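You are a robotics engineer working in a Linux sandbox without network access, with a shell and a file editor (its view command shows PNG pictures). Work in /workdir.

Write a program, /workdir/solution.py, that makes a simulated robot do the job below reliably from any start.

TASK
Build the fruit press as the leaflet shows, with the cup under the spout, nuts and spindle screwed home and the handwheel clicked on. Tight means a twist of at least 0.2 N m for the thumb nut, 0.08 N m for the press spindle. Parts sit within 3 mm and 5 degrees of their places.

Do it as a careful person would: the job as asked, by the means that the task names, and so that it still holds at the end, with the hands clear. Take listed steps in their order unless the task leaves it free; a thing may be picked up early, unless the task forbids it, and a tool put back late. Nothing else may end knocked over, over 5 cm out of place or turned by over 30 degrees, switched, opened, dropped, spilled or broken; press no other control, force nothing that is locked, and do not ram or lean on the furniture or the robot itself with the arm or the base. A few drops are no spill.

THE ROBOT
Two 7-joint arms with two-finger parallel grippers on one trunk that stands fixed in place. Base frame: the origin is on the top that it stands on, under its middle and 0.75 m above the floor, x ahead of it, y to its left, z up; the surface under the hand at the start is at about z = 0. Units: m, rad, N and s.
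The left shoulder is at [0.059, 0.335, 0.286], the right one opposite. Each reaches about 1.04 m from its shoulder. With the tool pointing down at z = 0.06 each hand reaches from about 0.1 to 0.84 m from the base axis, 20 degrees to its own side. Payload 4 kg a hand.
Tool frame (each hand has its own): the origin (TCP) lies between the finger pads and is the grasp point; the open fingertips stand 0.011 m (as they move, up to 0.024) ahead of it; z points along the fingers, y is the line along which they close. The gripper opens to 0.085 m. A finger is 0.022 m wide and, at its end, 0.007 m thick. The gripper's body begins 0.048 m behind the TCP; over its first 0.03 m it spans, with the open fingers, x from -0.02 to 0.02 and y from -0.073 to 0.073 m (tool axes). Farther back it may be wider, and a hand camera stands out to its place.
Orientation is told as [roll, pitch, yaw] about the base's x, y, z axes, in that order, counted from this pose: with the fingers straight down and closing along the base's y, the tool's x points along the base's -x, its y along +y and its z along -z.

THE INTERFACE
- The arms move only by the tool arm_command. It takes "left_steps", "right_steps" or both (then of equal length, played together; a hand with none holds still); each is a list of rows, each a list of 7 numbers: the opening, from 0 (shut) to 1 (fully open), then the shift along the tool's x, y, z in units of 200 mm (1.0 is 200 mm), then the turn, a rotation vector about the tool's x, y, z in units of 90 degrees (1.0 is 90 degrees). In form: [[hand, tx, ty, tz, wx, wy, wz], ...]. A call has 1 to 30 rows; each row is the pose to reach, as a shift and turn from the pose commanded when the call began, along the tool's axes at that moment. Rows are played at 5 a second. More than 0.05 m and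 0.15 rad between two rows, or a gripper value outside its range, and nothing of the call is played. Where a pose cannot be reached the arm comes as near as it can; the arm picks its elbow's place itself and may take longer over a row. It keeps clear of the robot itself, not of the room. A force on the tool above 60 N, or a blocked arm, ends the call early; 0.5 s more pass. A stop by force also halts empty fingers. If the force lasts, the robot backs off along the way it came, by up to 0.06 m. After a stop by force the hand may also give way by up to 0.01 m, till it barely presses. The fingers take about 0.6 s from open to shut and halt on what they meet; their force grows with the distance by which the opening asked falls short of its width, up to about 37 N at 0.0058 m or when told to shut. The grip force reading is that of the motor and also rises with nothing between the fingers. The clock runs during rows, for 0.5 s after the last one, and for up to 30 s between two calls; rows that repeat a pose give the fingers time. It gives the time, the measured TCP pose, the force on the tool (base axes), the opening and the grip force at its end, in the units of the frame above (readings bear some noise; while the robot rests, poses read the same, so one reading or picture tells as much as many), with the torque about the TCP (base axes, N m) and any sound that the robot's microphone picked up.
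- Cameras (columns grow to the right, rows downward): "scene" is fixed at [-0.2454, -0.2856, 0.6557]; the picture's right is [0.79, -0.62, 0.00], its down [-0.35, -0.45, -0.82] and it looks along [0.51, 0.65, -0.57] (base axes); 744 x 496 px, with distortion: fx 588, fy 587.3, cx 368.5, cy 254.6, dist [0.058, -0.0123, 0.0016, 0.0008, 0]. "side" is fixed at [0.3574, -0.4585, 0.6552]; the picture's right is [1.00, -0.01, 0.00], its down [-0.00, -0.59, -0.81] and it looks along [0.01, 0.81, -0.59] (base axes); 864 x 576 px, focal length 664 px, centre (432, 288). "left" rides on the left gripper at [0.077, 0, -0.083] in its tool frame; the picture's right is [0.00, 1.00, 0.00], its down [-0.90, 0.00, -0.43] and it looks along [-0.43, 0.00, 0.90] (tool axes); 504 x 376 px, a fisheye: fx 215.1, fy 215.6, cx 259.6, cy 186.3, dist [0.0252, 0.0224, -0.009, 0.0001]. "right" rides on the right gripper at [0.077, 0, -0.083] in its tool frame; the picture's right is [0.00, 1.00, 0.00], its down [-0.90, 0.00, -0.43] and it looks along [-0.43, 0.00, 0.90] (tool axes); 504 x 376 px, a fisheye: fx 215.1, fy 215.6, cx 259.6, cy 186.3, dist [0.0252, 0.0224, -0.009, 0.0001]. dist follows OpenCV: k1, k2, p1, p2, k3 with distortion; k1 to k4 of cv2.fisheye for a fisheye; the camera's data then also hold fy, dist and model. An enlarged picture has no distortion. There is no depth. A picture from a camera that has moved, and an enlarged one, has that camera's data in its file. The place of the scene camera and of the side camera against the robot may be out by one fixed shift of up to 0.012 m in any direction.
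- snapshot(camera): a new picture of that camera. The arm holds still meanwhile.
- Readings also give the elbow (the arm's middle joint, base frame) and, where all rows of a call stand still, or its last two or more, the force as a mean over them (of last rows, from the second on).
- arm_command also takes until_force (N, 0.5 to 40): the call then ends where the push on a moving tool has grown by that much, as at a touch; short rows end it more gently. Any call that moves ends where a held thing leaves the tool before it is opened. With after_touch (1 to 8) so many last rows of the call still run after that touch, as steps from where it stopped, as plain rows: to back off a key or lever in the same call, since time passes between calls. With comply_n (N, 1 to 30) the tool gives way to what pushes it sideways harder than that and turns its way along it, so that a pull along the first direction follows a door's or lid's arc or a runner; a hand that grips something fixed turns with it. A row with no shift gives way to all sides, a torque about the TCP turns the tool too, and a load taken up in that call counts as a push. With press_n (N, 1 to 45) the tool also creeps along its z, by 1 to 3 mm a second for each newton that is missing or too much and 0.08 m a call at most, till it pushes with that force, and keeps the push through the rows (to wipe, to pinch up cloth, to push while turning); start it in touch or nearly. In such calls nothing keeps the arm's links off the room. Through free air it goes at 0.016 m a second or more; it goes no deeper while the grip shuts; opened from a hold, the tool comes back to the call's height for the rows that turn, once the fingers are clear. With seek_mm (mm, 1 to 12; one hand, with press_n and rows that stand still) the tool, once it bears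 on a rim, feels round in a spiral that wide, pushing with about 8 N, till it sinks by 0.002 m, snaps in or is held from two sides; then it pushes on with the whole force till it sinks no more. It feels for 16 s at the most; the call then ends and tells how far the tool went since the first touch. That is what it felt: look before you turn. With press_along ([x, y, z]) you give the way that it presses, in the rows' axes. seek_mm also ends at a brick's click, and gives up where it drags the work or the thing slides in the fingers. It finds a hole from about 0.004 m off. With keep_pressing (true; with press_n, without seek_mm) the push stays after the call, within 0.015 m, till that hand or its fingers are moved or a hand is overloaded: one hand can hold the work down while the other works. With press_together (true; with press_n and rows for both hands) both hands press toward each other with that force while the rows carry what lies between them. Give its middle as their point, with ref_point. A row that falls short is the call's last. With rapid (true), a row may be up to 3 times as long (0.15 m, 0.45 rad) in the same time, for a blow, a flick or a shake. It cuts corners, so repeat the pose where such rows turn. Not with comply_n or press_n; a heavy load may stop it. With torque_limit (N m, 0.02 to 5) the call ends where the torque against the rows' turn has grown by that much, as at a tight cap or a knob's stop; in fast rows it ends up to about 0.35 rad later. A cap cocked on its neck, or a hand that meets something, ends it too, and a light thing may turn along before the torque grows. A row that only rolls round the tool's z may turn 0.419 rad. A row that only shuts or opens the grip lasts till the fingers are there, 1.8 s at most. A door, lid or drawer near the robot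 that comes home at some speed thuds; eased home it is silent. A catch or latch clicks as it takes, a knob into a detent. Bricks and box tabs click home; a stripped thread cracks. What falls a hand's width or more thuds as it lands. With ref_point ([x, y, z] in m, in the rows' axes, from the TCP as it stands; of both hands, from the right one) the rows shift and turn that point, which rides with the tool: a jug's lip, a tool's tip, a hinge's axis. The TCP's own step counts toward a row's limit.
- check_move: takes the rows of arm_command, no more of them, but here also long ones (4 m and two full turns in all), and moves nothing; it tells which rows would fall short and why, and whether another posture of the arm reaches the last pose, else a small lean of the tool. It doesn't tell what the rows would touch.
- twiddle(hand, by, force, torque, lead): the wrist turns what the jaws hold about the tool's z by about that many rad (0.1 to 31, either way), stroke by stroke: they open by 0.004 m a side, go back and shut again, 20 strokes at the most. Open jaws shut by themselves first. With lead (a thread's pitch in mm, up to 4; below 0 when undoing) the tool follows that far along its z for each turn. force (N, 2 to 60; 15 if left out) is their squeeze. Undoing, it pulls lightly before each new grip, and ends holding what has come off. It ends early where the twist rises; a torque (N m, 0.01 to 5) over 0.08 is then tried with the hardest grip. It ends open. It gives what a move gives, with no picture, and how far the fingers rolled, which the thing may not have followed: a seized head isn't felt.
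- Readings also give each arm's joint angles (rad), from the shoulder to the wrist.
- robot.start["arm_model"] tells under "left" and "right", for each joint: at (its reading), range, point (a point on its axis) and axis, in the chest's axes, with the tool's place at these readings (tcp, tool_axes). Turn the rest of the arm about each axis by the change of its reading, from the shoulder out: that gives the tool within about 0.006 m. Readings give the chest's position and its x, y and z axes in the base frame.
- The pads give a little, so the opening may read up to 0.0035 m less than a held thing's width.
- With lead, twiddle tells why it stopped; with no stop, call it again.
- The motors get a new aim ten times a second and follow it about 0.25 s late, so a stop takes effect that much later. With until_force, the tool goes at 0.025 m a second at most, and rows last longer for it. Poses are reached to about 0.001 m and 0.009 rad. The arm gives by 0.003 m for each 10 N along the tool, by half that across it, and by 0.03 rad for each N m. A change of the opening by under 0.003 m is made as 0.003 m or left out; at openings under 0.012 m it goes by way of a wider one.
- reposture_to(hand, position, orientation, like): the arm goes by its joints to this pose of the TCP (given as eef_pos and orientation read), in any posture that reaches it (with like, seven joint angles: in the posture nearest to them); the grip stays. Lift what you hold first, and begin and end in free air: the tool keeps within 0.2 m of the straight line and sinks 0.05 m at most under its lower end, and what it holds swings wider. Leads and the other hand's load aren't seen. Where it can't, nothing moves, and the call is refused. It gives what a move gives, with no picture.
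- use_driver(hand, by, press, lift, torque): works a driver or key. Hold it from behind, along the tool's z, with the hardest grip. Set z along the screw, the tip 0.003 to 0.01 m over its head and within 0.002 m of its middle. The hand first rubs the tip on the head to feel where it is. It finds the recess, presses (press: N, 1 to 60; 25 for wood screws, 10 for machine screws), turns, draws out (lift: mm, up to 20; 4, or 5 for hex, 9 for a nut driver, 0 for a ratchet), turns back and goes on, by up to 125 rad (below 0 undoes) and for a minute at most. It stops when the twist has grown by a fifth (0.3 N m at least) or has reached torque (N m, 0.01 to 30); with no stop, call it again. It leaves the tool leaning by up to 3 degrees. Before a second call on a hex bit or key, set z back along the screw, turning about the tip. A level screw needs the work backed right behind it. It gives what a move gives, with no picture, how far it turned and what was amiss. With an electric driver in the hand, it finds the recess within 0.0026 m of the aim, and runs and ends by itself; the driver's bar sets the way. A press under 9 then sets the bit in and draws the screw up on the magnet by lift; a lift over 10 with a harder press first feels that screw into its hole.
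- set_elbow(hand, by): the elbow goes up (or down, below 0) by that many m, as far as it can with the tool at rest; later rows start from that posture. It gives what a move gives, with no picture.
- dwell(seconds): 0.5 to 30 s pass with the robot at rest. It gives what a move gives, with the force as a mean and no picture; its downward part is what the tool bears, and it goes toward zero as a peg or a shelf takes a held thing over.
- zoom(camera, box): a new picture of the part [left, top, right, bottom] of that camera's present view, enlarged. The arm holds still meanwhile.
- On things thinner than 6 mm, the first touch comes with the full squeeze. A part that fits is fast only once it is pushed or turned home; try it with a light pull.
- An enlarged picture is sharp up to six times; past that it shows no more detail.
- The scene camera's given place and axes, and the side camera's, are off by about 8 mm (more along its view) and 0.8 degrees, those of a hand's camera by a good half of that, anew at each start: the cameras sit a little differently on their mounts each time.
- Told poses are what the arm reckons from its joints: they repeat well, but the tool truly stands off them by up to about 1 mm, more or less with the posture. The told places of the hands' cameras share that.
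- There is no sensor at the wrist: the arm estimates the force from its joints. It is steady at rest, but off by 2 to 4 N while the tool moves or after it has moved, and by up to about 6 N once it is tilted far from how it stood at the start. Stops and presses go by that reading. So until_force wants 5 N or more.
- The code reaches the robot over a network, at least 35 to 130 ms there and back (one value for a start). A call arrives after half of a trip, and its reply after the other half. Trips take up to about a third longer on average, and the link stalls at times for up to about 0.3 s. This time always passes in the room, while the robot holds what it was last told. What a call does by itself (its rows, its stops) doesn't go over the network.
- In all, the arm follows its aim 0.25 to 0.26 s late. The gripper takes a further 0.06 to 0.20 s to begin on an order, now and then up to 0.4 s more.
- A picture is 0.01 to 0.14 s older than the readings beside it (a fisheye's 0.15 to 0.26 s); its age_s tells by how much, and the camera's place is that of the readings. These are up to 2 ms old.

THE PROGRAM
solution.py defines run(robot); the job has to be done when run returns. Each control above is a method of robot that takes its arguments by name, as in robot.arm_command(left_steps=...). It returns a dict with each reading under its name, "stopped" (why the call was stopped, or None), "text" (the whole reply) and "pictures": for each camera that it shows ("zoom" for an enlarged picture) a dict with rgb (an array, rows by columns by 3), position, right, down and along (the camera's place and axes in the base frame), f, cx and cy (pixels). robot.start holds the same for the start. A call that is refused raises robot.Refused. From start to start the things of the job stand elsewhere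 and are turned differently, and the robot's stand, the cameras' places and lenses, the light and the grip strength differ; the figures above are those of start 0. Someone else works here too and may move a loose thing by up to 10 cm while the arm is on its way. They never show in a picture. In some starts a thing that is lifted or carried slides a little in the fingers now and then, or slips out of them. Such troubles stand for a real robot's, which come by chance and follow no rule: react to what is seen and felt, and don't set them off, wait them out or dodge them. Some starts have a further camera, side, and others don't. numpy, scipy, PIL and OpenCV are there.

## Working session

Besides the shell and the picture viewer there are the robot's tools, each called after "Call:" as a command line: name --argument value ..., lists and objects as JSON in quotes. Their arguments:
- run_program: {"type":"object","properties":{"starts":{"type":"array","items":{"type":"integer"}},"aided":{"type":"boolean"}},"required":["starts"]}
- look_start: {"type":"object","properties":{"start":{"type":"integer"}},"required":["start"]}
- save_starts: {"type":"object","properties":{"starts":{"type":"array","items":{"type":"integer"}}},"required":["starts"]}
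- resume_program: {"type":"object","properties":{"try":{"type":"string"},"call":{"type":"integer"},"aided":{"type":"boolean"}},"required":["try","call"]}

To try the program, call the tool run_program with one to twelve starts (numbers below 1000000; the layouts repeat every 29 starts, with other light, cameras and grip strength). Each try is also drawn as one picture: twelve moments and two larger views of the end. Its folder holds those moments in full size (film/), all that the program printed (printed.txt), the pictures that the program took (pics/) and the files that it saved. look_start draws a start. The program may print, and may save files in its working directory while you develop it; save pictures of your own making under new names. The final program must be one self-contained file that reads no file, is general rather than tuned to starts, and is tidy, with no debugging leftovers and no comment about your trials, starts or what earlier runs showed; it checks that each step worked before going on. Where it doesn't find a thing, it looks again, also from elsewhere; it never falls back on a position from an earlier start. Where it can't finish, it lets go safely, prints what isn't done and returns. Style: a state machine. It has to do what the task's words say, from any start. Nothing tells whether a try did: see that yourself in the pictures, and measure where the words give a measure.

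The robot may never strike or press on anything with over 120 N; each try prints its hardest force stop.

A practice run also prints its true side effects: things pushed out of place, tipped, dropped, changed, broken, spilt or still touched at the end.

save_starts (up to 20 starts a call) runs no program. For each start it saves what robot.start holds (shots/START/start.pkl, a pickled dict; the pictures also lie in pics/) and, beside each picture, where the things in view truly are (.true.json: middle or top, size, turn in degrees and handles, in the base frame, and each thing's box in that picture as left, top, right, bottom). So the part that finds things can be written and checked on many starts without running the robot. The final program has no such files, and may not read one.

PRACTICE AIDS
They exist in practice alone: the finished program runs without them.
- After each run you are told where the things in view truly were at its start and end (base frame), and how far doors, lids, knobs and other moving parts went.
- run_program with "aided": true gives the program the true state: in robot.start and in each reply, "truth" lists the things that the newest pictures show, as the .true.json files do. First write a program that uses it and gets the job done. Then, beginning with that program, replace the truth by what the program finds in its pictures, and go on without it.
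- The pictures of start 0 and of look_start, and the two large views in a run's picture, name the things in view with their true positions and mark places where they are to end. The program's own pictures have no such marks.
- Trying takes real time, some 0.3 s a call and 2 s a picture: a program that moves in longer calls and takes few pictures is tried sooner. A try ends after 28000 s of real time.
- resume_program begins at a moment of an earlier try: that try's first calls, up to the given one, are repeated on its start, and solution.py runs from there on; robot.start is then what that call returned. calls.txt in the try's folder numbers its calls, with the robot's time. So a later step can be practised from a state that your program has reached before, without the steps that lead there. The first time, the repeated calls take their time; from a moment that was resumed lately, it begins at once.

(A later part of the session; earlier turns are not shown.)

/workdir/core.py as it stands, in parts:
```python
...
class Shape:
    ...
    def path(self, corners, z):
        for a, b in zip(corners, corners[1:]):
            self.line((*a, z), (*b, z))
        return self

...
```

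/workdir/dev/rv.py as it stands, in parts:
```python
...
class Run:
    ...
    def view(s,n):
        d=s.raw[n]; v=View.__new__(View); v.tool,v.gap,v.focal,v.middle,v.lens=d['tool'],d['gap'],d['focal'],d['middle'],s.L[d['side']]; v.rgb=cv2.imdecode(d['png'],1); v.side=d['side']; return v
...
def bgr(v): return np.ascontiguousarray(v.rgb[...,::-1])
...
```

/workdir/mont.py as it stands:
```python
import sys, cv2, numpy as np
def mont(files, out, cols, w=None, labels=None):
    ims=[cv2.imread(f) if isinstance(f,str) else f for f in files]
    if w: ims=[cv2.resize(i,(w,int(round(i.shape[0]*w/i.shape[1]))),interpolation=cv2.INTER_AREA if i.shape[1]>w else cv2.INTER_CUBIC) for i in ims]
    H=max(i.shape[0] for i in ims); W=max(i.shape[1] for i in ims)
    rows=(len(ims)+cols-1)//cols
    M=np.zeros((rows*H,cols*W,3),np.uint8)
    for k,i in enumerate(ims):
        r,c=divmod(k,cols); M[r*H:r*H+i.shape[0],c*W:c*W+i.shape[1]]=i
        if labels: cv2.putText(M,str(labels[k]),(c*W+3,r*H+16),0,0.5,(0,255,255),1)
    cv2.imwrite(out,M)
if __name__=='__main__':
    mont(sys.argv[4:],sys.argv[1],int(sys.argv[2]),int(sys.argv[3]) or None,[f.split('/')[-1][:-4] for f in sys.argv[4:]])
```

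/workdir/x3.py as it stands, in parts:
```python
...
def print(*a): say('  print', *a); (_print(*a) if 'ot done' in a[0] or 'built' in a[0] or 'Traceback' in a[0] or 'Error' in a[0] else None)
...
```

```bash
cd /workdir; head -c 29000 src/i_builder.py
```

```text
# -------------------------------------------------------------------------------- state machine

LOOKOUTS = [("left", 440, 100), ("left", 255, 290), ("left", 440, 500), ("left", 255, 700), ("right", 255, -80), ("right", 440, -300), ("right", 255, -520)]
INVENTORY = [STAND, PAN, FULL_RACK, *[STAVE] * 6, YOKE, HOOP, PLUNGER, HOLDER, CUP, WHEEL, NUT, NUT, SPINDLE]
ATTEMPTS, SEARCHES, SETBACKS = 14, 4, 40


class State(Enum):
    SURVEY = auto()
    CALIBRATE = auto()
    TAKE_STOCK = auto()
    CHOOSE = auto()
    REVIEW = auto()
    SEARCH = auto()
    APPROACH = auto()
    GRIP = auto()
    CARRY = auto()
    SEAT = auto()
    PUT_DOWN = auto()
    CHECK = auto()
    SCREW = auto()
    PRESS = auto()
    RECOVER = auto()
    FINISH = auto()


class Builder:
    """The state machine: each state is the method of its name, which returns the next state."""

    def __init__(self, robot):
        self.robot, self.table, self.steps = robot, Table(), leaflet_steps()
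        self.hands = {side: Hand(robot, side) for side in SHOULDERS}
        self.hand, self.parked = self.hands["left"], set()
        self.scans, self.doubts = [], []
        self.surveyed = self.clicked = False
        self.setbacks = self.searches = self.reviews = 0
        self.stand = self.step = self.part = self.transfer = self.place = self.hold = self.first_hold = None

    def run(self):
        state = State.SURVEY
        while state:
            try:
                state = getattr(self, state.name.lower())()
            except (Setback, self.robot.Refused) as setback:
                print(f"{state.name.lower()}: {setback}")
                self.setbacks += 1
                if state is State.FINISH:
                    break
                if isinstance(setback, Slipped):
                    self.hand.held_width, self.part.pose = None, self.hand.tool @ self.hold
                    self.table.lose(self.part)
                state = State.RECOVER if self.setbacks < SETBACKS else State.FINISH
        undone = [step.name for step in self.steps if not step.done]
        print("Not done: " + ", ".join(undone) if undone else "The fruit press is built.")

    # Moving

    def space(self):
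        held = [self.part] if self.hand.held_width else []
        return Space(self.table.heights(without=held), self.table.corner, {side: hand.joints for side, hand in self.hands.items()})

    def skin(self):
        skin = hand_skin(self.hand.gap)
        return np.r_[skin, apply(self.hold, self.part.kind.shape.skin)] if self.hand.held_width else skin

    def travel(self, joints):
        """Takes the working arm to a posture; returns whether there is a clear way."""
        hand = self.hand
        route = next(self.space().routes(hand.side, hand.joints, joints, self.skin()), None)
        if route is None:
            return False
        self.parked.discard(hand.side)
        rise, postures = route
        if rise:
            hand.move(raised(hand.aim, rise), settle=0)
        for station in postures:
            start = hand.joints
            pieces = int((abs(station - start) / (0.9, 0.9, 0.9, 0.9, 0.9, 0.9, 2.5)).max()) + 1
            for piece in range(1, pieces + 1):
                hand.swing(start + (station - start) * piece / pieces)
        if abs(postures[-1] - joints).max() > 0.01:
            hand.move(forward(hand.side, joints)[2])
        return True

    def reach(self, tool):
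        """Takes the working hand to a pose; returns whether it has room there and on the way."""
        found = self.space().reach(self.hand.side, tool, self.skin())
        return bool(found) and found[1] > -3 and self.travel(found[0])

    def go(self, tool):
        if not self.reach(tool):
            raise Setback("the hand has no room where it is to go")

    def park(self, side):
        if side not in self.parked:
            self.hand = self.hands[side]
            if not self.travel(PARKED):
                raise Setback("there is no clear way for the arm")
            self.parked.add(side)

    def use(self, side):
        """Works with one hand from now on, with the other arm out of its way."""
        self.park("right" if side == "left" else "left")
        self.hand = self.hands[side]
        return self.hand

    def bring(self, tools, sides, opening, room=3):
        """Brings a hand, opened as asked, to whichever of some poses with their costs is easiest; returns whether it could.

        tools gives the poses for an arm.
        """
        space, options = self.space(), []
        space.postures = dict.fromkeys(SHOULDERS, PARKED)
        for side in sides:
            for cost, tool in tools(side):
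                found = space.reach(side, tool, hand_skin(opening))
                if found and found[1] > room:
                    options.append((cost + strain(found[0]) - min(found[1], 20) + 2 * (side != self.hand.side), side, found[0]))
        for _, side, joints in sorted(options, key=itemgetter(0))[:2]:
            self.use(side).set_opening(opening)
            if self.travel(joints):
                return True
        return False

    def face(self, point, yaw, distance, sides, opening=FULL_OPENING):
        """Points a hand's camera at a point from one side; returns whether it could."""
        tools = []
        for pitch in (0, -12, 12, 24):
            camera = pointing(yaw, pitch) @ CAMERA_MOUNT
            tools.append((abs(pitch) / 6, shift(*point) @ frame(axes=camera[:3, :3]) @ shift(z=-distance) @ inv(CAMERA_MOUNT)))
        return self.bring(lambda side: tools, sides, opening, room=18)

    # Seeing

    def scan(self):
        """Pictures the whole table from above."""
        self.scans = []
        for side, x, y in LOOKOUTS:
            camera = pointing(180, (440 - x) / 20) @ CAMERA_MOUNT
            camera[:3, 3] = x, y, 650 - x / 4
            if y < self.table.corner[1] - 110:
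                self.use(side).set_opening(FULL_OPENING)
                if self.reach(camera @ inv(CAMERA_MOUNT)):
                    self.scans.append(self.hand.look_about())
                    if not self.surveyed:
                        self.table.find_walls(self.scans[-1])

    def discover(self, thing, rests):
        """Looks for a lost thing in the scans; returns whether it is there."""
        table = self.table
        if not table.adopt(thing, table.search_scans(thing, rests, self.scans)):
            return False
        if thing.kind is FULL_RACK:
            thing.kind = RACK
            for stave, slot in zip([other for other in table.lost if other.kind is STAVE], RACK_SLOTS):
                table.put(stave, thing.pose @ slot, thing)
        return True

    def measure(self, thing, doubt, reaches, view=None, least=CONVINCING, **options):
        """Looks at a thing and corrects its pose; returns whether it is there."""
        view = view or self.hand.look(thing.middle, thing.kind.shape.radius + reaches[0] + 10)
        merit, pose = self.table.match(thing, [view], doubt, reaches, **options)
        if merit > least:
            self.table.move(thing, pose)
        return merit > least

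    def missing(self, thing):
        self.table.refute(thing)
        raise Setback(f"the {thing.kind.name} is not where it seemed to be")

    def measure_held(self):
        """Sees how the part sits in the fingers, where it can only slide and turn between the pads."""
        tool, part = self.hand.tool, self.part
        for _ in range(3):
            view = self.hand.look(apply(tool @ self.hold, part.kind.shape.centre), part.kind.shape.radius + 14)
            part.pose = tool @ self.first_hold
            self.measure(part, IN_HAND, COARSE[1:], view, plane=tool @ turn("x", 90))
            self.hold = inv(tool) @ part.pose
            if part.is_at(tool @ self.first_hold, 2.5, 3):
                break
            self.first_hold = self.hold

    def measure_base(self):
        """Looks at where the step's part is to go; returns whether its base is there."""
        if self.hand.held_width:
            self.part.pose = self.hand.tool @ self.hold
        place = (self.base.pose @ self.step.place)[:3, 3]
        view = self.hand.look(np.r_[place[:2], (place[2] + self.base.pose[2, 3]) / 2 + 10], self.step.focus)
        return self.measure(self.base, STEADY, FINE, view, least=FAINT)

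    def doubt(self, point):
        """Has a place looked at from all sides before the work goes on."""
        if all(norm(point[:2] - other[:2]) > 70 for other in self.doubts):
            self.doubts.append(np.r_[point[:2], 90 if norm(point[:2] - self.stand.middle[:2]) < 120 else 25])
        return State.CHOOSE

    # Keeping track

    @property
    def base(self):
        """What the present step's part goes on."""
        return next((step.part for step in self.steps if step.kind is self.step.base), self.stand)

    @property
    def goal(self):
        """Where the held part is to come to rest."""
        return self.base.pose @ self.place if self.transfer.final else self.transfer.goal

    def loose_parts(self):
        placed = [step.part for step in self.steps]
        return [thing for thing in self.table.things if thing.kind.pinches and thing not in placed]

    def next_step(self):
        """The first step that is not done, after taking back those whose part has left its place."""
        for step in self.steps:
            if step.part and not step.part.on:
                step.part, step.done = None, False
        return next((step for step in self.steps if not step.done), None)

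    def complete(self, how):
        step = self.step
        step.done, step.part.pose = True, self.base.pose @ step.place
        print(f"{step.name}: {how}")
        following = self.next_step()
        return self.doubt(self.stand.middle) if following is None or following.kind is HOOP else State.CHOOSE

    def errands(self, goal):
        """What may be moved for the present step, the most wanted first: parts with their goal, or with None to put them aside."""
        step, loose = self.step, self.loose_parts()
        placed = [other for other in self.steps if other.part]
        later = [other.part for other in self.steps[self.steps.index(step):] if other.part]
        on_top = [other.part for other in placed if other.kind is placed[-1].kind and not other.perch]
        if later and later[-1].kind is not step.kind:
            return [(part, None) for part in on_top]
        strays = [part for part in loose if not part.on and part.bottom > 6 and norm((part.middle - self.stand.middle)[:2]) < 130]
        wanted = sorted(strays, key=lambda part: -part.middle[2]) or sorted(
            (part for part in loose if part.kind is step.kind), key=lambda part: (bool(part.on), norm(part.middle - goal[:3, 3])))
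        if not wanted:
            return []

        def gap(part):
            if part in later and not strays:
                return norm((part.middle - goal[:3, 3])[:2])
            return wanted[0].kind.shape.distances(apply(inv(wanted[0].pose) @ part.pose, part.kind.shape.skin)).min()

        in_the_way = sorted((part for part in loose + (on_top if strays else later) if part not in wanted and gap(part) < 50), key=gap)
        return [(part, goal if part.kind is step.kind else None) for part in wanted] + [(part, None) for part in in_the_way]

    # The states

    def survey(self):
        table = self.table
        table.things, table.lost = [], [Thing(kind, shift()) for kind in INVENTORY]
        self.stand = table.lost[0]
        for hand in self.hands.values():
            hand.lens.error = np.zeros(6)
        if not self.setbacks:
            table.find_walls([self.hand.look(apply(self.hand.tool @ CAMERA_MOUNT, (0, 0, 100)), 110)])
        self.scan()
        table.find_leaflets(sum(self.scans, []))
        if not self.discover(self.stand, STAND.rests):
            raise Setback("the stand is not to be seen")
        table.map_clutter(sum(self.scans, []))
        return State.CALIBRATE

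    def calibrate(self):
        stand = self.stand
        for side in ("right", "left"):
            hand, views, finger_views = self.use(side), [], []
            for yaw, distance, opening in ((60, 330, 85), (140, 410, 50), (220, 330, 20), (300, 410, 85)):
                if self.face(apply(stand.pose, (15, 0, 60)), bearing(side, stand.pose) + yaw + 25 * self.setbacks, distance, [side], opening):
                    views.append(hand.look(stand.middle, 150))
                hand.set_opening(opening)
                finger_views.append(hand.look(apply(hand.tool, (11, 0, 0)), opening / 2 + 22))
            for _ in range(2):
                stand.pose = calibrate(hand.lens, finger_views, STAND.shape, stand.pose, views)
                _, pose = self.table.match(stand, views, LEVEL, FINE, lookalikes=True) if views else (0, stand.pose)
                stand.pose = flat(*pose[:2, 3], yaw_of(pose))
            if any(judge(STAND, stand.pose, [view], STEADY, FINE, [])[0] < CONVINCING for view in views):
                self.missing(stand)
        return State.TAKE_STOCK

    def take_stock(self):
        table = self.table
        table.things = [self.stand]
        table.find_leaflets(sum(self.scans, []))
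        for thing in table.lost:
            thing.pose = self.stand.pose
        for thing in table.lost[:]:
            if thing.kind is not STAVE:
                self.discover(thing, thing.kind.rests[:1])
        table.map_clutter(sum(self.scans, []))
        self.surveyed = True
        return State.CHOOSE

    def choose(self):
        if self.doubts:
            return State.REVIEW
        if not any(thing.kind.pinches for thing in self.table.lost):
            self.searches = 0
        elif self.searches < SEARCHES:
            return State.SEARCH
        step = self.step = self.next_step()
        if step is None or step.attempts > ATTEMPTS:
            return State.FINISH
        place = self.base.pose @ step.place
        step.part = step.part or next((part for part in self.loose_parts() if part.kind is step.kind and part.sits_at(place, step.perch)), None)
        step.attempts += 1
        if step.part:
            step.part.on = self.base
            return State.SCREW if step.lead else State.PRESS if step.perch else self.complete("in place")
        errands = self.errands(raised(place, step.perch))
        for part, goal in errands:
            self.transfer = Planner(self.table, part, step.failures, step.daring).best(goal)
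            if self.transfer:
                self.part, part.pose, self.place = part, self.transfer.source, inv(self.base.pose) @ self.transfer.goal
                return State.APPROACH
        self.part = errands[0][0] if errands else next((part for part in self.loose_parts() if part.kind is step.kind), None)
        step.attempts, step.daring = step.attempts + 2, step.daring + 9
        raise Setback(f"no hand can take the {step.kind.name} to its place")

    def review(self):
        point, views = self.doubts.pop(0), []
        self.reviews += 1
        for yaw in 47 * self.reviews + np.array([0, 120, 240]):
            if any(self.face(point, yaw + change, 400, SHOULDERS) for change in (0, 35, -35)):
                views.append(self.hand.look(point, 190))
        if views:
            self.table.review(views, point)
            for thing in self.table.lost[:]:
                if thing.kind.pinches:
                    self.table.find(thing, views, point, 210)
        return State.CHOOSE

    def search(self):
        """Looks for the lost parts all over the table, and every other time about the things that hide most."""
        print("looking for the " + ", the ".join(thing.kind.name for thing in self.table.lost))
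        self.searches += 1
        if self.searches % 2:
            self.scan()
            for thing in self.table.lost[:]:
                if thing in self.table.lost:
                    self.discover(thing, thing.kind.rests)
        else:
            for thing in [self.stand, *self.table.all(RACK), *self.table.lost]:
                self.doubt(thing.middle)
        return State.CHOOSE

    def approach(self):
        hand, part = self.use(self.transfer.side), self.part
        hand.set_opening(self.transfer.pinch.opening)
        ready = part.pose @ self.transfer.grip @ shift(z=-Planner.BACK_OFF)
        self.go(raised(ready, max(25, 125 - ready[2, 3])))
        if not self.measure(part, LEVEL, COARSE, lookalikes=True):
            self.missing(part)
        return State.GRIP if part.is_at(self.transfer.source, 6, 8) else State.CHOOSE

    def grip(self):
        hand, part, pinch, grip = self.hand, self.part, self.transfer.pinch, self.transfer.grip
        ready = grip @ shift(z=-Planner.BACK_OFF)
        hand.home_in(part.pose @ ready)
        if not self.measure(part, LEVEL, FINE):
            self.missing(part)
        if not part.is_at(self.transfer.source, 8, 10):
            hand.rise(50)
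            return State.CHOOSE
        hand.home_in(part.pose @ ready)
        hand.feel(hand.aim @ shift(z=Planner.BACK_OFF))
        if norm(hand.tool[:3, 3] - (part.pose @ grip)[:3, 3]) > 4:
            raise Setback(f"the fingers met something on their way round the {part.kind.name}")
        hand.set_opening(0)
        if not hand.holds(pinch.width):
            hand.set_opening(pinch.opening)
            raise Setback(f"the fingers did not close on the {part.kind.name}")
        hand.held_width, part.on = hand.gap, None
        self.hold = self.first_hold = twist(untwist(inv(hand.tool) @ part.pose @ grip) * (1, 0, 1, 0, 1, 0)) @ inv(grip)
        if part.kind is STAVE and self.transfer.final and part.is_at(self.goal, 9, 16):
            hand.feel(self.goal @ inv(self.hold), pace=2)
            part.pose = self.goal
            return State.CHECK
        beside = ndimage.maximum_filter(self.table.heights(without=[part]), 3)[cells_of(apply(part.pose, part.kind.shape.skin))]
        if beside.max() > part.top + 20:
            hand.feel(part.pose @ ready)
        if hand.feel(raised(hand.aim, np.clip(beside.max() - part.bottom + 12, 35, 90)), force=25):
            part.pose = hand.tool @ self.hold
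            hand.set_opening(pinch.opening)
            raise Setback(f"the {part.kind.name} is caught")
        return State.CARRY

    def carry(self):
        self.measure_held()
        self.go(raised(self.goal, self.step.hover - self.step.perch + 30 if self.transfer.final else 25) @ inv(self.hold))
        return State.SEAT if self.transfer.final else State.PUT_DOWN

    def seat(self):
        hand, step = self.hand, self.step
        hover = step.hover - step.perch

        def shortfall():
            return (hand.tool @ self.hold)[2, 3] - self.goal[2, 3] - step.drop

        if not self.measure_base():
            raise Setback(f"the {step.base.name} is not where it was")
        for attempt in range(3):
            self.measure_held()
            hand.home_in(raised(self.goal, hover) @ inv(self.hold))
            self.measure_base()
            self.measure_held()
            hand.home_in(raised(self.goal, hover) @ inv(self.hold))
            hand.feel(raised(hand.aim, (step.drop or -3) - hover), force=8, pace=3)
            if 4 < shortfall() < (hover if attempt else hover - 14):
                hand.play([hand.aim] * 4, press_n=9, seek_mm=4, press_along=(-hand.aim[2, :3]).tolist())
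            if shortfall() < 4:
                self.part.pose = raised(hand.tool @ self.hold, -step.drop - shortfall())
                return State.CHECK
            hand.rise(hover - step.drop - shortfall() + 5)
        raise Setback(f"the {step.name} does not go into its place")

    def put_down(self):
        hand = self.hand
        self.measure_held()
        if not hand.feel(raised(self.goal, 12) @ inv(self.hold)):
            hand.feel(raised(hand.aim, -17), force=6, pace=2.5)
        self.part.pose = self.goal
        return State.CHECK

    def check(self):
        hand, part, final = self.hand, self.part, self.transfer.final
        hand.set_opening(self.transfer.pinch.opening)
        hand.rise(45)
        if not self.measure(part, SEATED if final else LEVEL, COARSE):
            self.missing(part)
        return self.doubt(part.middle) if final and not part.sits_at(self.goal) else State.CHOOSE

    def screw(self):
        step, part = self.step, self.step.part
        pinch = part.kind.pinches[0]
        height = pinch.grip(0, pinch.reach)[2, 3]

        def over(side, lift=0.0):
            """The tool at the end of a stroke."""
            return shift(*part.middle[:2], part.bottom + height + lift) @ pointing(bearing(side, part.pose) + 90)

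        if not self.bring(lambda side: [(0, over(side, 45))], SHOULDERS, pinch.opening):
            raise Setback(f"no hand reaches the {step.name}")
        hand, side = self.hand, self.hand.side
        self.measure_base()
        if not self.measure(part, SEATED, FINE):
            raise Setback(f"the {step.name} is not where it was")
        hand.home_in(over(side, 22))
        self.measure(part, SEATED, FINE)
        hand.home_in(over(side))
        tight = False
        for _ in range(int(2 * step.perch / step.lead) + 8):
            rolls = np.arange(yaw_of(inv(over(side)) @ hand.aim), -180, -23)
            hand.play([over(side) @ turn("z", roll) for roll in (*rolls, -180, -180)])
            stopped = hand.call("twiddle", hand=side, by=np.pi, lead=step.lead, torque=step.torque)
            hand.opening, tight = hand.gap, stopped and "twist" in hand.reply["stopped"]
            self.measure(part, (0.3, 0.3, 3, 0.3, 0.3, 0.1), FINE)
            if stopped:
                break
        hand.rise(45)
        self.measure_base()
        if not (self.measure(part, LOOSE, FINE) and tight and part.sits_at(self.base.pose @ step.place)):
            raise Setback(f"the {step.name} is not home and tight")
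        return self.complete("screwed home")

    def press(self):
        step, part = self.step, self.step.part
        cap = apply(part.pose, (0, 0, 18 + fingertip(0)))
        if not self.bring(lambda side: [(0, shift(*cap) @ shift(z=35) @ pointing(yaw)) for yaw in range(0, 360, 30)], SHOULDERS, 0):
            raise Setback(f"no hand reaches the {step.name}")
        hand = self.hand
        hand.home_in(frame(cap + (0, 0, 8), hand.aim[:3, :3]))
        hand.feel(raised(hand.aim, -14), force=8, pace=3)
        hand.play([hand.aim] * 12, press_n=min(27 + 3 * step.attempts, 45))
        self.clicked |= bool(hand.reply.get("heard"))
        hand.rise(40)
        hand.set_opening(FULL_OPENING)
        self.measure_base()
        place = self.base.pose @ step.place
        if not (self.measure(part, LOOSE, FINE) and part.sits_at(place) and (self.clicked or part.is_at(place, 1.2, 5))):
            raise Setback(f"the {step.name} has not clicked on")
        return self.complete("clicked on")

    def recover(self):
        """Backs off, puts a held part aside, and has the place of the setback looked at."""
        hand = self.hand
        if hand.tool[2, 3] < 300:
            hand.rise(40)
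        if not self.surveyed:
            return State.SURVEY
        self.doubt(hand.tool[:3, 3] if hand.held_width or not self.part else self.part.middle)
        if self.transfer:
            self.step.failures.append(self.transfer)
        if not hand.held_width:
            return State.CHOOSE
        spot = Planner(self.table, self.part).aside(self.transfer, self.hold, hand.tool[:3, 3])
        self.transfer = replace(self.transfer, goal=self.transfer.source if spot is None else spot, final=False)
        return State.CARRY

    def finish(self):
        hand = self.hand
        if hand.held_width:
            hand.feel(raised(hand.aim, -hand.tool[2, 3]), force=6)
            hand.set_opening(self.transfer.pinch.opening)
            hand.rise(50)
        for side in (hand.side, *SHOULDERS):
            self.park(side)
        return None
```

```bash
cd /workdir; cat tmp/t1.py; cat dev/rv.py; cat x3.py; cat x4.py | head -60; ls runs/038_start99 | head -20; ls runs/038_start99/ | wc -l
```

```text
import sys; sys.path.insert(0,'/workdir/dev')
from rv import *
ims=[];lab=[]
for r,n in (('038_start99',139),('038_start99',140),('038_start95',139)):
    R=Run(r); tb=R.table(n); h=tb.all(HOOP)[0]; v=R.view(n)
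    for ch in (np.eye(4),HOOP.lookalikes[0]):
        o=tb.around(h,h.pose); m,p=judge(HOOP,h.pose@ch,[v],LEVEL,COARSE,o); print(r,n,'%.2f'%m,show(p)); ims.append(draw(v,[(HOOP.shape,p)],o)); lab.append(f'{n} {m:.2f}')
mont(ims[:4],'/workdir/tmp/m.png',2,None,lab)
"""helpers for looking at logged runs"""
import sys,pickle,glob,os; sys.path.insert(0,'/workdir'); sys.path.insert(0,'/workdir/dev')
from core import *
from mont import mont
np.set_printoptions(precision=2,suppress=True,linewidth=200)
K={k.name:k for k in (STAND,LEAFLET,RACK,HOLDER,CUP,PAN,STAVE,HOOP,PLUNGER,YOKE,NUT,SPINDLE,WHEEL)}
def folder(r): return r if os.path.isdir(r) else sorted(glob.glob(f'/workdir/runs/*{r}'))[-1]
def show(T): return np.r_[T[:3,3],np.degrees(Rotation.from_matrix(T[:3,:3]).as_euler('xyz'))]
class Run:
    def __init__(s,r):
        s.dir=folder(r); s.raw={}
        with open(s.dir+'/views.pkl','rb') as f:
            while True:
                try: d=pickle.load(f); s.raw[d['n']]=d
                except EOFError: break
        s.tables={int(os.path.basename(f)[5:-4]):pickle.load(open(f,'rb')) for f in glob.glob(s.dir+'/table*.pkl')}
        t=s.tables[min(s.tables)]; s.L={h:Lens(t['lens'][h]) for h in t['lens']}
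        for h in s.L: s.L[h].error=t['err'][h]
    def view(s,n):
        d=s.raw[n]; v=View.__new__(View); v.tool,v.gap,v.focal,v.middle,v.lens=d['tool'],d['gap'],d['focal'],d['middle'],s.L[d['side']]; v.rgb=cv2.imdecode(d['png'],1); v.side=d['side']; return v
    def table(s,n=None):
        t=s.tables[max([k for k in s.tables if n is None or k<=n] or [min(s.tables)])] if n else s.tables[min(s.tables)]
        st=s.raw[n]['state'] if n else t; tb=Table(); tb.things=[Thing(K[k],p) for k,p in st['things']]; tb.corner=t['corner']; tb.lost=[Thing(K[k],p) for k,p in st.get('lost',[])]; [setattr(a,'on',tb.things[i]) for a,i in zip(tb.things,st.get('on',[])) if i is not None]; tb.clutter=t['clutter'].astype(np.float32); return tb
PAL=np.uint8([dict(wood=(120,170,210),oak=(30,80,150),grey=(160,160,160),green=(40,140,40),red=(0,0,220),brass=(0,220,220),blue=(220,60,0))[t[0]] for t in TINTS])
def tintpic(v): return PAL[v.tints]
def bgr(v): return np.ascontiguousarray(v.rgb[...,::-1])
def draw(v,items,others=(),reach=1):
    im=bgr(v).copy()
    for shape,pose in items:
        oth=[o for o in [*others,*items,v.gripper] if o[1] is not pose]
        m=Matches(v,shape,pose,reach,oth); ok=m.agreeing(pose)
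        for u,k in zip(v.project(apply(pose,m.points)),ok): cv2.circle(im,tuple(int(a) for a in np.round(u*16)),14,(0,255,0) if k else (255,0,255),-1,cv2.LINE_AA,4)
    return im
if __name__=='__main__':
    # rv.py RUN n n n ... : logged overlays (or raw views); prefix t for tints
    R=Run(sys.argv[1]); ims=[]
    for a in sys.argv[2:]:
        n=int(a.lstrip('tr')); f=f'{R.dir}/v{n:03d}.jpg'
        ims.append(tintpic(R.view(n)) if a[0]=='t' else cv2.imread(f) if os.path.exists(f) and a[0]!='r' else bgr(R.view(n)))
    mont(ims,'/workdir/tmp/m.png',min(len(ims),3 if len(ims)<10 else 4),None if len(ims)<10 else 378,sys.argv[2:])
def mappic(tb):
    h=height_map([t.body for t in tb.things]); c=tb.clutter
    im=np.zeros((*MAP_SIZE,3),np.uint8); im[...,1]=np.where(h>0,70+h*.7,0).clip(0,255); im[...,2]=np.where(c>0,70+c,0).clip(0,255); im[...,0]=(c>200)*200
    r,q=cells_of(tb.corner); im[r]=255; im[:,q]=255
    return im[::-1,::-1][20:370,30:780].copy()

# ---- development: quiet prints, and parts let go on purpose during the swing to practise the recovery
DROP, MOST, DROP_SPAN, DROP_KINDS = 0.25, 3, (0.03, 1.0), 'cup pan stave hoop plunger yoke nut spindle handwheel'
RNG = np.random.default_rng()
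_print = print
def print(*a): say('  print', *a); (_print(*a) if 'ot done' in a[0] or 'built' in a[0] or 'Traceback' in a[0] or 'Error' in a[0] else None)
_travel = Builder.travel
def travel(s, joints):
    hand = s.hand
    if hand.held_width and LOG.setdefault('drops', 0) < MOST and s.part.kind.name in DROP_KINDS and RNG.random() < DROP * (0.4 if s.part.kind is STAVE else 1):
        route = next(s.space().routes(hand.side, hand.joints, joints, s.skin()), None)
        if route:
            LOG['drops'] += 1; s.parked.discard(hand.side)
            if route[0]: hand.move(raised(hand.aim, route[0]), settle=0)
            path = [hand.joints, *route[1]]; lengths = np.r_[0, np.cumsum([norm(forward(hand.side, a)[2][:3, 3] - forward(hand.side, b)[2][:3, 3]) + 1 for a, b in zip(path, path[1:])])]
            share = RNG.uniform(*DROP_SPAN); at = share * lengths[-1]
            for a, b, l0, l1 in zip(path, path[1:], lengths, lengths[1:]):
                if l0 < at:
                    end = a + (b - a) * min((at - l0) / (l1 - l0), 1); pieces = int((abs(end - a) / 0.9).max()) + 1
                    for k in range(1, pieces + 1): hand.swing(a + (end - a) * k / pieces)
            say('  INJECT', s.part.kind.name, '%.2f' % share, show(hand.tool @ s.hold))
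            for o in (min(hand.gap + 22, 85), 0): r = s.robot.arm_command(**{f'{hand.side}_steps': [[o / 85, 0, 0, 0, 0, 0, 0]] * 4})
            hand.read(r); raise Slipped('injected')
    return _travel(s, joints)
Builder.travel = travel
_choose = Builder.choose
def choose(s):
    if s.setbacks > 11 or LOG['t'] > 2900 or time.process_time() > 1100: say('  ABORT'); _print('ABORT'); return State.FINISH
    return _choose(s)
Builder.choose = choose

# ---- development: quiet prints, and parts let go on purpose during the swing to practise the recovery
DROP, MOST, DROP_SPAN, DROP_KINDS = 1.0, 1, (0.2, 0.8), 'pan'
RNG = np.random.default_rng()
_print = print
def print(*a): say('  print', *a); (_print(*a) if 'ot done' in a[0] or 'built' in a[0] or 'Traceback' in a[0] or 'Error' in a[0] else None)
_travel = Builder.travel
def travel(s, joints):
    hand = s.hand
    if hand.held_width and LOG.setdefault('drops', 0) < MOST and s.part.kind.name in DROP_KINDS and RNG.random() < DROP * (0.4 if s.part.kind is STAVE else 1):
        route = next(s.space().routes(hand.side, hand.joints, joints, s.skin()), None)
        if route:
            LOG['drops'] += 1; s.parked.discard(hand.side)
            if route[0]: hand.move(raised(hand.aim, route[0]), settle=0)
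            path = [hand.joints, *route[1]]; lengths = np.r_[0, np.cumsum([norm(forward(hand.side, a)[2][:3, 3] - forward(hand.side, b)[2][:3, 3]) + 1 for a, b in zip(path, path[1:])])]
            share = RNG.uniform(*DROP_SPAN); at = share * lengths[-1]
            for a, b, l0, l1 in zip(path, path[1:], lengths, lengths[1:]):
                if l0 < at:
                    end = a + (b - a) * min((at - l0) / (l1 - l0), 1); pieces = int((abs(end - a) / 0.9).max()) + 1
                    for k in range(1, pieces + 1): hand.swing(a + (end - a) * k / pieces)
            say('  INJECT', s.part.kind.name, '%.2f' % share, show(hand.tool @ s.hold))
            for o in (min(hand.gap + 22, 85), 0): r = s.robot.arm_command(**{f'{hand.side}_steps': [[o / 85, 0, 0, 0, 0, 0, 0]] * 4})
            hand.read(r); raise Slipped('injected')
    return _travel(s, joints)
Builder.travel = travel
_choose = Builder.choose
def choose(s):
    if s.steps[1].done or s.setbacks > 7 or LOG['t'] > 2900 or time.process_time() > 1100: say('  ABORT'); _print('ABORT'); return State.FINISH
    return _choose(s)
Builder.choose = choose
calls.txt
film
film.png
log.txt
printed.txt
solution.py
table47.pkl
v048.jpg
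v049.jpg
v050.jpg
v051.jpg
v052.jpg
v053.jpg
v054.jpg
v055.jpg
v056.jpg
v057.jpg
v058.jpg
v062.jpg
v063.jpg
114
```

```bash
cd /workdir; cat x2.py; cat tmp/mm.py; cat dev/sum.sh dev/ev.sh dev/lg.sh; grep -n "hoop" runs/038_start99/printed.txt | tail -40 | cut -c1-200
```

```text
# ---- development logging (not part of the final program)
import pickle, time, os, sys, traceback, warnings
warnings.filterwarnings('ignore', 'Gimbal')
np.set_printoptions(precision=1, suppress=True, linewidth=220)
LOG = dict(n=0, t=0.0, b=None, calls=0, merits=[])
def say(*a):
    with open('log.txt', 'a') as f: f.write(f"[{LOG['t']:.0f} c{LOG['calls']} cpu{time.process_time():.0f}] " + ' '.join(str(x) for x in a) + '\n')
def show(T): return np.r_[T[:3, 3], np.degrees(Rotation.from_matrix(T[:3, :3]).as_euler('xyz'))]
def diff(A, B):
    d = untwist(inv(A) @ B); return np.r_[d[:3], np.degrees(d[3:])]
def pack(v): return dict(tool=v.tool, gap=v.gap, focal=v.focal, middle=v.middle, side=v.side, png=cv2.imencode('.jpg', v.rgb, [1, 96, cv2.IMWRITE_JPEG_SAMPLING_FACTOR, cv2.IMWRITE_JPEG_SAMPLING_FACTOR_444])[1])
def draw(v, items, others=(), reach=1):
    im = np.ascontiguousarray(v.rgb[..., ::-1]).copy()
    for shape, pose in items:
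        m = Matches(v, shape, pose, reach, [*others, v.gripper]); ok = m.agreeing(pose)
        for u, k in zip(v.project(apply(pose, m.points)), ok): cv2.circle(im, tuple(int(a) for a in np.round(u * 16)), 14, (0, 255, 0) if k else (255, 0, 255), -1, cv2.LINE_AA, 4)
    return im
def snapshot_state(b):
    T = b.table.things
    return dict(things=[(t.kind.name, t.pose) for t in T], on=[T.index(t.on) if t.on in T else None for t in T], lost=[(t.kind.name, t.pose) for t in b.table.lost],
                corner=b.table.corner, err={s: h.lens.error.copy() for s, h in b.hands.items()}, done=[s.done for s in b.steps],
                joints={s: h.joints for s, h in b.hands.items()}, t=LOG['t'], calls=LOG['calls'])
class Spy:
    def __init__(s, robot): s.r = robot; s.start = robot.start; s.Refused = robot.Refused
    def __getattr__(s, name):
        def call(**k):
            LOG['calls'] += 1
            try: r = getattr(s.r, name)(**k)
            except s.r.Refused as e: say('  REFUSED', name, str(e)[:200], np.round(LOG['b'].hand.joints, 2).tolist(), np.round(k.get('like', 0), 2).tolist()); raise
            LOG['t'] = r.get('time_s', LOG['t'])
            if 'truth' in r and name == 'zoom': LOG['truth'] = r['truth']
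            if 'seek_mm' in k: say('  SEEK')
            if r.get('stopped') or r.get('heard'): say('  stop', name, (r.get('stopped') or '')[:110], 'heard', r.get('heard'))
            return r
        return call
_zoom = Hand.zoom
def zoom(s, box):
    v = _zoom(s, box); v.side = s.side; v.n = LOG['n'] = LOG['n'] + 1; LOG['last'] = v
    with open('views.pkl', 'ab') as f: pickle.dump(dict(pack(v), n=v.n, state=snapshot_state(LOG['b']), truth=LOG.pop('truth', None)), f)
    return v
Hand.zoom = zoom
_match = Table.match
def match(s, thing, views, doubt, *a, **k):
    LOG['merits'] = []; r = _match(s, thing, views, doubt, *a, **k); v = views[-1]; m = LOG['merits']
    what = 'many' if len(views) > 1 else 'base' if doubt is STEADY else 'held' if doubt is IN_HAND else 'measure'
    say(f'  v{v.n}', what, thing.kind.name, 'OK' if r[0] > CONVINCING else 'FAIL', '%.2f' % r[0], '(%.2f %.2f of %d)' % (m[0], max(m[1:]), len(m) - 1) if m[1:] else '', 'd', diff(thing.pose, r[1]), '->', show(r[1]))
    if len(views) == 1: cv2.imwrite(f'v{v.n:03d}.jpg', draw(v, [(thing.kind.shape, r[1])], s.around(thing, r[1])))
    return r
Table.match = match
_judge = judge
def judge(*a, **k):
    r = _judge(*a, **k); LOG['merits'].append(r[0]); return r
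_adopt = Table.adopt
def adopt(s, thing, matches):
    r = _adopt(s, thing, matches); m = sorted(matches, key=lambda m: -m[0])
    say('  adopt', r, thing.kind.name, *(('%.2f' % m[0][0], show(m[0][1]), 'next', ['%.2f' % k for k, p in m if norm(p[:3, 3] - m[0][1][:3, 3]) > 15][:2]) if m else ()))
    return r
Table.adopt = adopt
_review = Table.review
def review(s, views, p): say('  views', [v.n for v in views]); return _review(s, views, p)
Table.review = review
def wrap_state(name):
    f = getattr(Builder, name)
    def g(s):
        say(name.upper(), s.step.name if s.step else '', s.hand.side, s.doubts[0] if name == 'review' else '')
        try: r = f(s)
        except Exception as e: say('  EXC', type(e).__name__, e); raise
        if name == 'choose' and r is State.APPROACH:
            t = s.transfer; lean = lambda P: round(np.degrees(np.arccos(min(1, -(P @ t.grip)[2, 2]))))
            say('  plan', s.step.name.replace(' ', '_'), s.part.kind.name, t.side, 'cost %.1f' % t.cost, 'w', t.pinch.width, 'lean', lean(t.source), lean(t.goal), '' if t.final else 'RELAY', show(t.source), show(t.goal))
        if name == 'calibrate': say('  lens', *[h.lens.error * [1, 1, 1, 1e3, 1e3, 1e3] for h in s.hands.values()], show(s.stand.pose), s.table.corner, np.round(LOG['merits'][-4:], 2).tolist())
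        if name in ('take_stock', 'search'): pickle.dump(dict(snapshot_state(s), clutter=s.table.clutter.astype(np.uint16), lens={k: h.lens.data for k, h in s.hands.items()}), open(f'table{LOG["n"]}.pkl', 'wb'))
        return r
    setattr(Builder, name, g)
for _s in State: wrap_state(_s.name.lower())
def run(robot):
    b = LOG['b'] = Builder(Spy(robot))
    try: b.run()
    except Exception: say(traceback.format_exc()); print(traceback.format_exc()[-600:])
    say('END', *[f'\n    {t.kind.name} {show(t.pose)}' for t in b.table.things])
import sys; sys.path.insert(0,'/workdir'); import cv2,glob
from mont import mont
ims=[]
for a in sys.argv[1:]:
    r,n=a.split(':'); r=r.replace('_','_start'); ims.append(cv2.imread(f'/workdir/runs/{r}/v{int(n):03d}.jpg'))
mont(ims,'/workdir/tmp/m.png',3,None,sys.argv[1:])
#!/bin/bash
# sum.sh RUNPREFIX : anomalies per start
for d in /workdir/runs/$1*; do echo "== $(basename $d) $(grep END $d/log.txt | cut -c1-24)"; 
awk '/ plan /{k=$5; n[k]++; if(n[k]>1||/RELAY/) printf "%s plan %s#%d %s%s; ",$1,k,n[k],$6,(/RELAY/?" RELAY":"")}
/EXC|REFUSED|FAIL|SEEK|INJECT|Error|SEARCH/{s=$0; gsub(/ +/," ",s); sub(/ c[0-9]+ cpu[0-9]+\]/,"",s); sub(/ d \[.*/,"",s); printf "%s; ",substr(s,1,90)}
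/ adopt / && $1!=first && first!=""{printf "%s adopt %s %s %s; ",$1,$5,$6,$7} /TAKE_STOCK/{first=$1}
/ (measure|held|base) .* OK 0\.[5]/{printf "%s %s %s %s; ",$4,$5,$6,$8}' $d/log.txt | cut -c1-${2:-900}; echo; done
#!/bin/bash
# ev.sh RUN [from-pattern] [lines]: the main events after a pattern
awk -v p="${2:-INJECT}" '$0~p{on=1} on' /workdir/runs/*$1/log.txt | grep -E "INJECT|EXC|adopt|plan |FAIL|REFUSED|SEEK|SEARCH|REVIEW|views|stop .*limit|blocked|Error" | grep -v "print" | sed -E 's/ c[0-9]+ cpu/ /; s/ +/ /g; s/-0\. /0 /g; s/ 0\. / 0 /g; s/\.[0-9]( |\])/\1/g; s/ d \[[^]]*\]//; s/\. / /g' | cut -c1-${4:-150} | head -${3:-30}
#!/bin/bash
# lg.sh RUN pattern [before] [after] [count]
grep -m ${5:-1} -B ${3:-10} -A ${4:-5} -E "$2" /workdir/runs/*$1/log.txt | sed -E 's/ cpu[0-9]+\]/]/; s/ +/ /g; s/-0\. /0 /g; s/ 0\. / 0 /g; s/stop arm_command stopped in //; s/the force on the tool changed by as much as was asked.*heard/TOUCH/' | cut -c1-190
2:Not done: hoop, plunger, yoke, thumb nut 1, thumb nut 2, spindle, handwheel
```

```bash
cd /workdir; export OMP_NUM_THREADS=1 OPENCV_FOR_THREADS_NUM=1; cat > tmp/t2.py <<'E'
import sys; sys.path.insert(0,'/workdir/dev')
from rv import *
R=Run('038_start99')
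L=[]
for n,d in R.raw.items():
    t=d.get('truth')
    if t and n>110:
        for o in t:
            if 'hoop' in o.get('name',''): L.append((n,o)); 
print([n for n,_ in L])
for n,o in L[-3:]: print(n,o)
ims=[cv2.resize(bgr(R.view(n)),None,fx=1.5,fy=1.5,interpolation=cv2.INTER_CUBIC) for n in (139,140)]
mont(ims,'/workdir/tmp/m.png',2,None,['139','140'])
E
python3 tmp/t2.py; bash dev/ev.sh 038_start99 "INJECT hoop" 40
```

```text
[111, 112, 113, 114, 115, 116, 117, 118, 119, 120, 121, 122, 123, 124, 125, 126, 127, 128, 129, 130, 131, 132, 133, 134, 135, 136, 137, 138, 139, 140, 156, 157, 158, 159, 160, 171, 172, 173, 174, 175, 176, 177, 178, 179, 180, 181, 182, 183, 184, 185, 186, 187, 188, 189]
187 {'name': 'basket hoop', 'centre': [0.344, 0.043, 0.19], 'size': [0.097, 0.112, 0.016], 'yaw': 176.0, 'tilt': 179, 'foot_top_z': [0.181, 0.199]}
188 {'name': 'basket hoop', 'centre': [0.364, 0.23, 0.034], 'size': [0.097, 0.112, 0.016], 'yaw': -150.0, 'tilt': 180, 'foot_top_z': [0.025, 0.042]}
189 {'name': 'basket hoop', 'centre': [0.364, 0.23, 0.008], 'size': [0.097, 0.112, 0.016], 'yaw': -150.0, 'tilt': 180, 'foot_top_z': [0.0, 0.016]}
[783 127] INJECT hoop 0.70 [320 118 211 0 -0 -73]
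[786 127] EXC Slipped injected
[788 127] REVIEW hoop right [320 118 90 ]
[808 129] views [130, 131, 132]
[808 159] adopt True hoop 0.80 [ 322 152 5 9 -1 -162] next ['0.74', '0.74']
[808 160] plan hoop hoop right cost 9 w 12 lean 9 0 [322 152 5 6 7 138] [342 43 121 0 0 86 ]
[850 202] plan hoop hoop left cost 68 w 12 lean 30 59 RELAY [322 154 21 177 8 77] [338 239 48 90 60 -45 ]
[908 204] EXC Slipped the part slipped out of the fingers
[910 204] REVIEW hoop left [334 147 25 ]
[938 205] views [136, 137, 138]
[938 231] adopt True hoop 0.73 [319 191 -0 0 0 17] next ['0.58', '0.50']
[938 232] plan hoop hoop right cost 8 w 12 lean 0 0 [319 191 -0 0 0 137] [342 43 121 0 0 86 ]
[991 233] EXC Setback the fingers did not close on the hoop
[993 233] REVIEW hoop right [318 191 25 ]
[1024 235] views [141, 142, 143]
[1024 238] plan hoop hoop left cost 8 w 12 lean 0 0 [318 191 -0 0 0 15] [342 43 121 0 0 26 ]
[1054 240] EXC Setback the fingers did not close on the hoop
[1056 240] REVIEW hoop left [323 190 25 ]
[1100 242] views [146, 147, 148]
[1100 245] plan hoop hoop left cost 8 w 12 lean 0 0 [323 190 -0 0 0 -44] [ 342 43 121 0 0 -154 ]
[1124 247] EXC Setback the fingers did not close on the hoop
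[1126 247] REVIEW hoop left [320 186 25 ]
[1154 248] views [151, 152, 153]
[1154 253] plan hoop hoop right cost 12 w 12 lean 0 0 [320 186 -0 0 0 -44] [342 43 121 0 0 -94 ]
[1193 254] EXC Setback the fingers did not close on the hoop
[1195 254] REVIEW hoop right [316 188 25 ]
[1218 256] views [156, 157, 158]
[1218 260] plan hoop hoop right cost 12 w 12 lean 0 0 [316 188 -0 0 0 135] [342 43 121 0 0 86 ]
[1258 262] EXC Setback the fingers did not close on the hoop
[1260 262] REVIEW hoop right [311 189 25 ]
[1296 264] views [161, 162, 163]
[1296 268] plan hoop hoop left cost 12 w 12 lean 0 0 [311 189 -0 0 0 15] [342 43 121 0 0 26 ]
[1320 269] EXC Setback the fingers did not close on the hoop
[1322 269] REVIEW hoop left [315 187 25 ]
[1346 271] views [166, 167, 168]
[1346 275] plan hoop hoop left cost 12 w 12 lean 0 0 [315 187 -0 0 0 -44] [ 342 43 121 0 0 -154 ]
[1385 277] EXC Setback the fingers did not close on the hoop
[1387 277] REVIEW hoop left [313 185 25 ]
[1416 278] views [171, 172, 173]
[1416 283] plan hoop hoop right cost 14 w 12 lean 0 0 [313 185 -0 0 0 -44] [342 43 121 0 0 -94 ]
```

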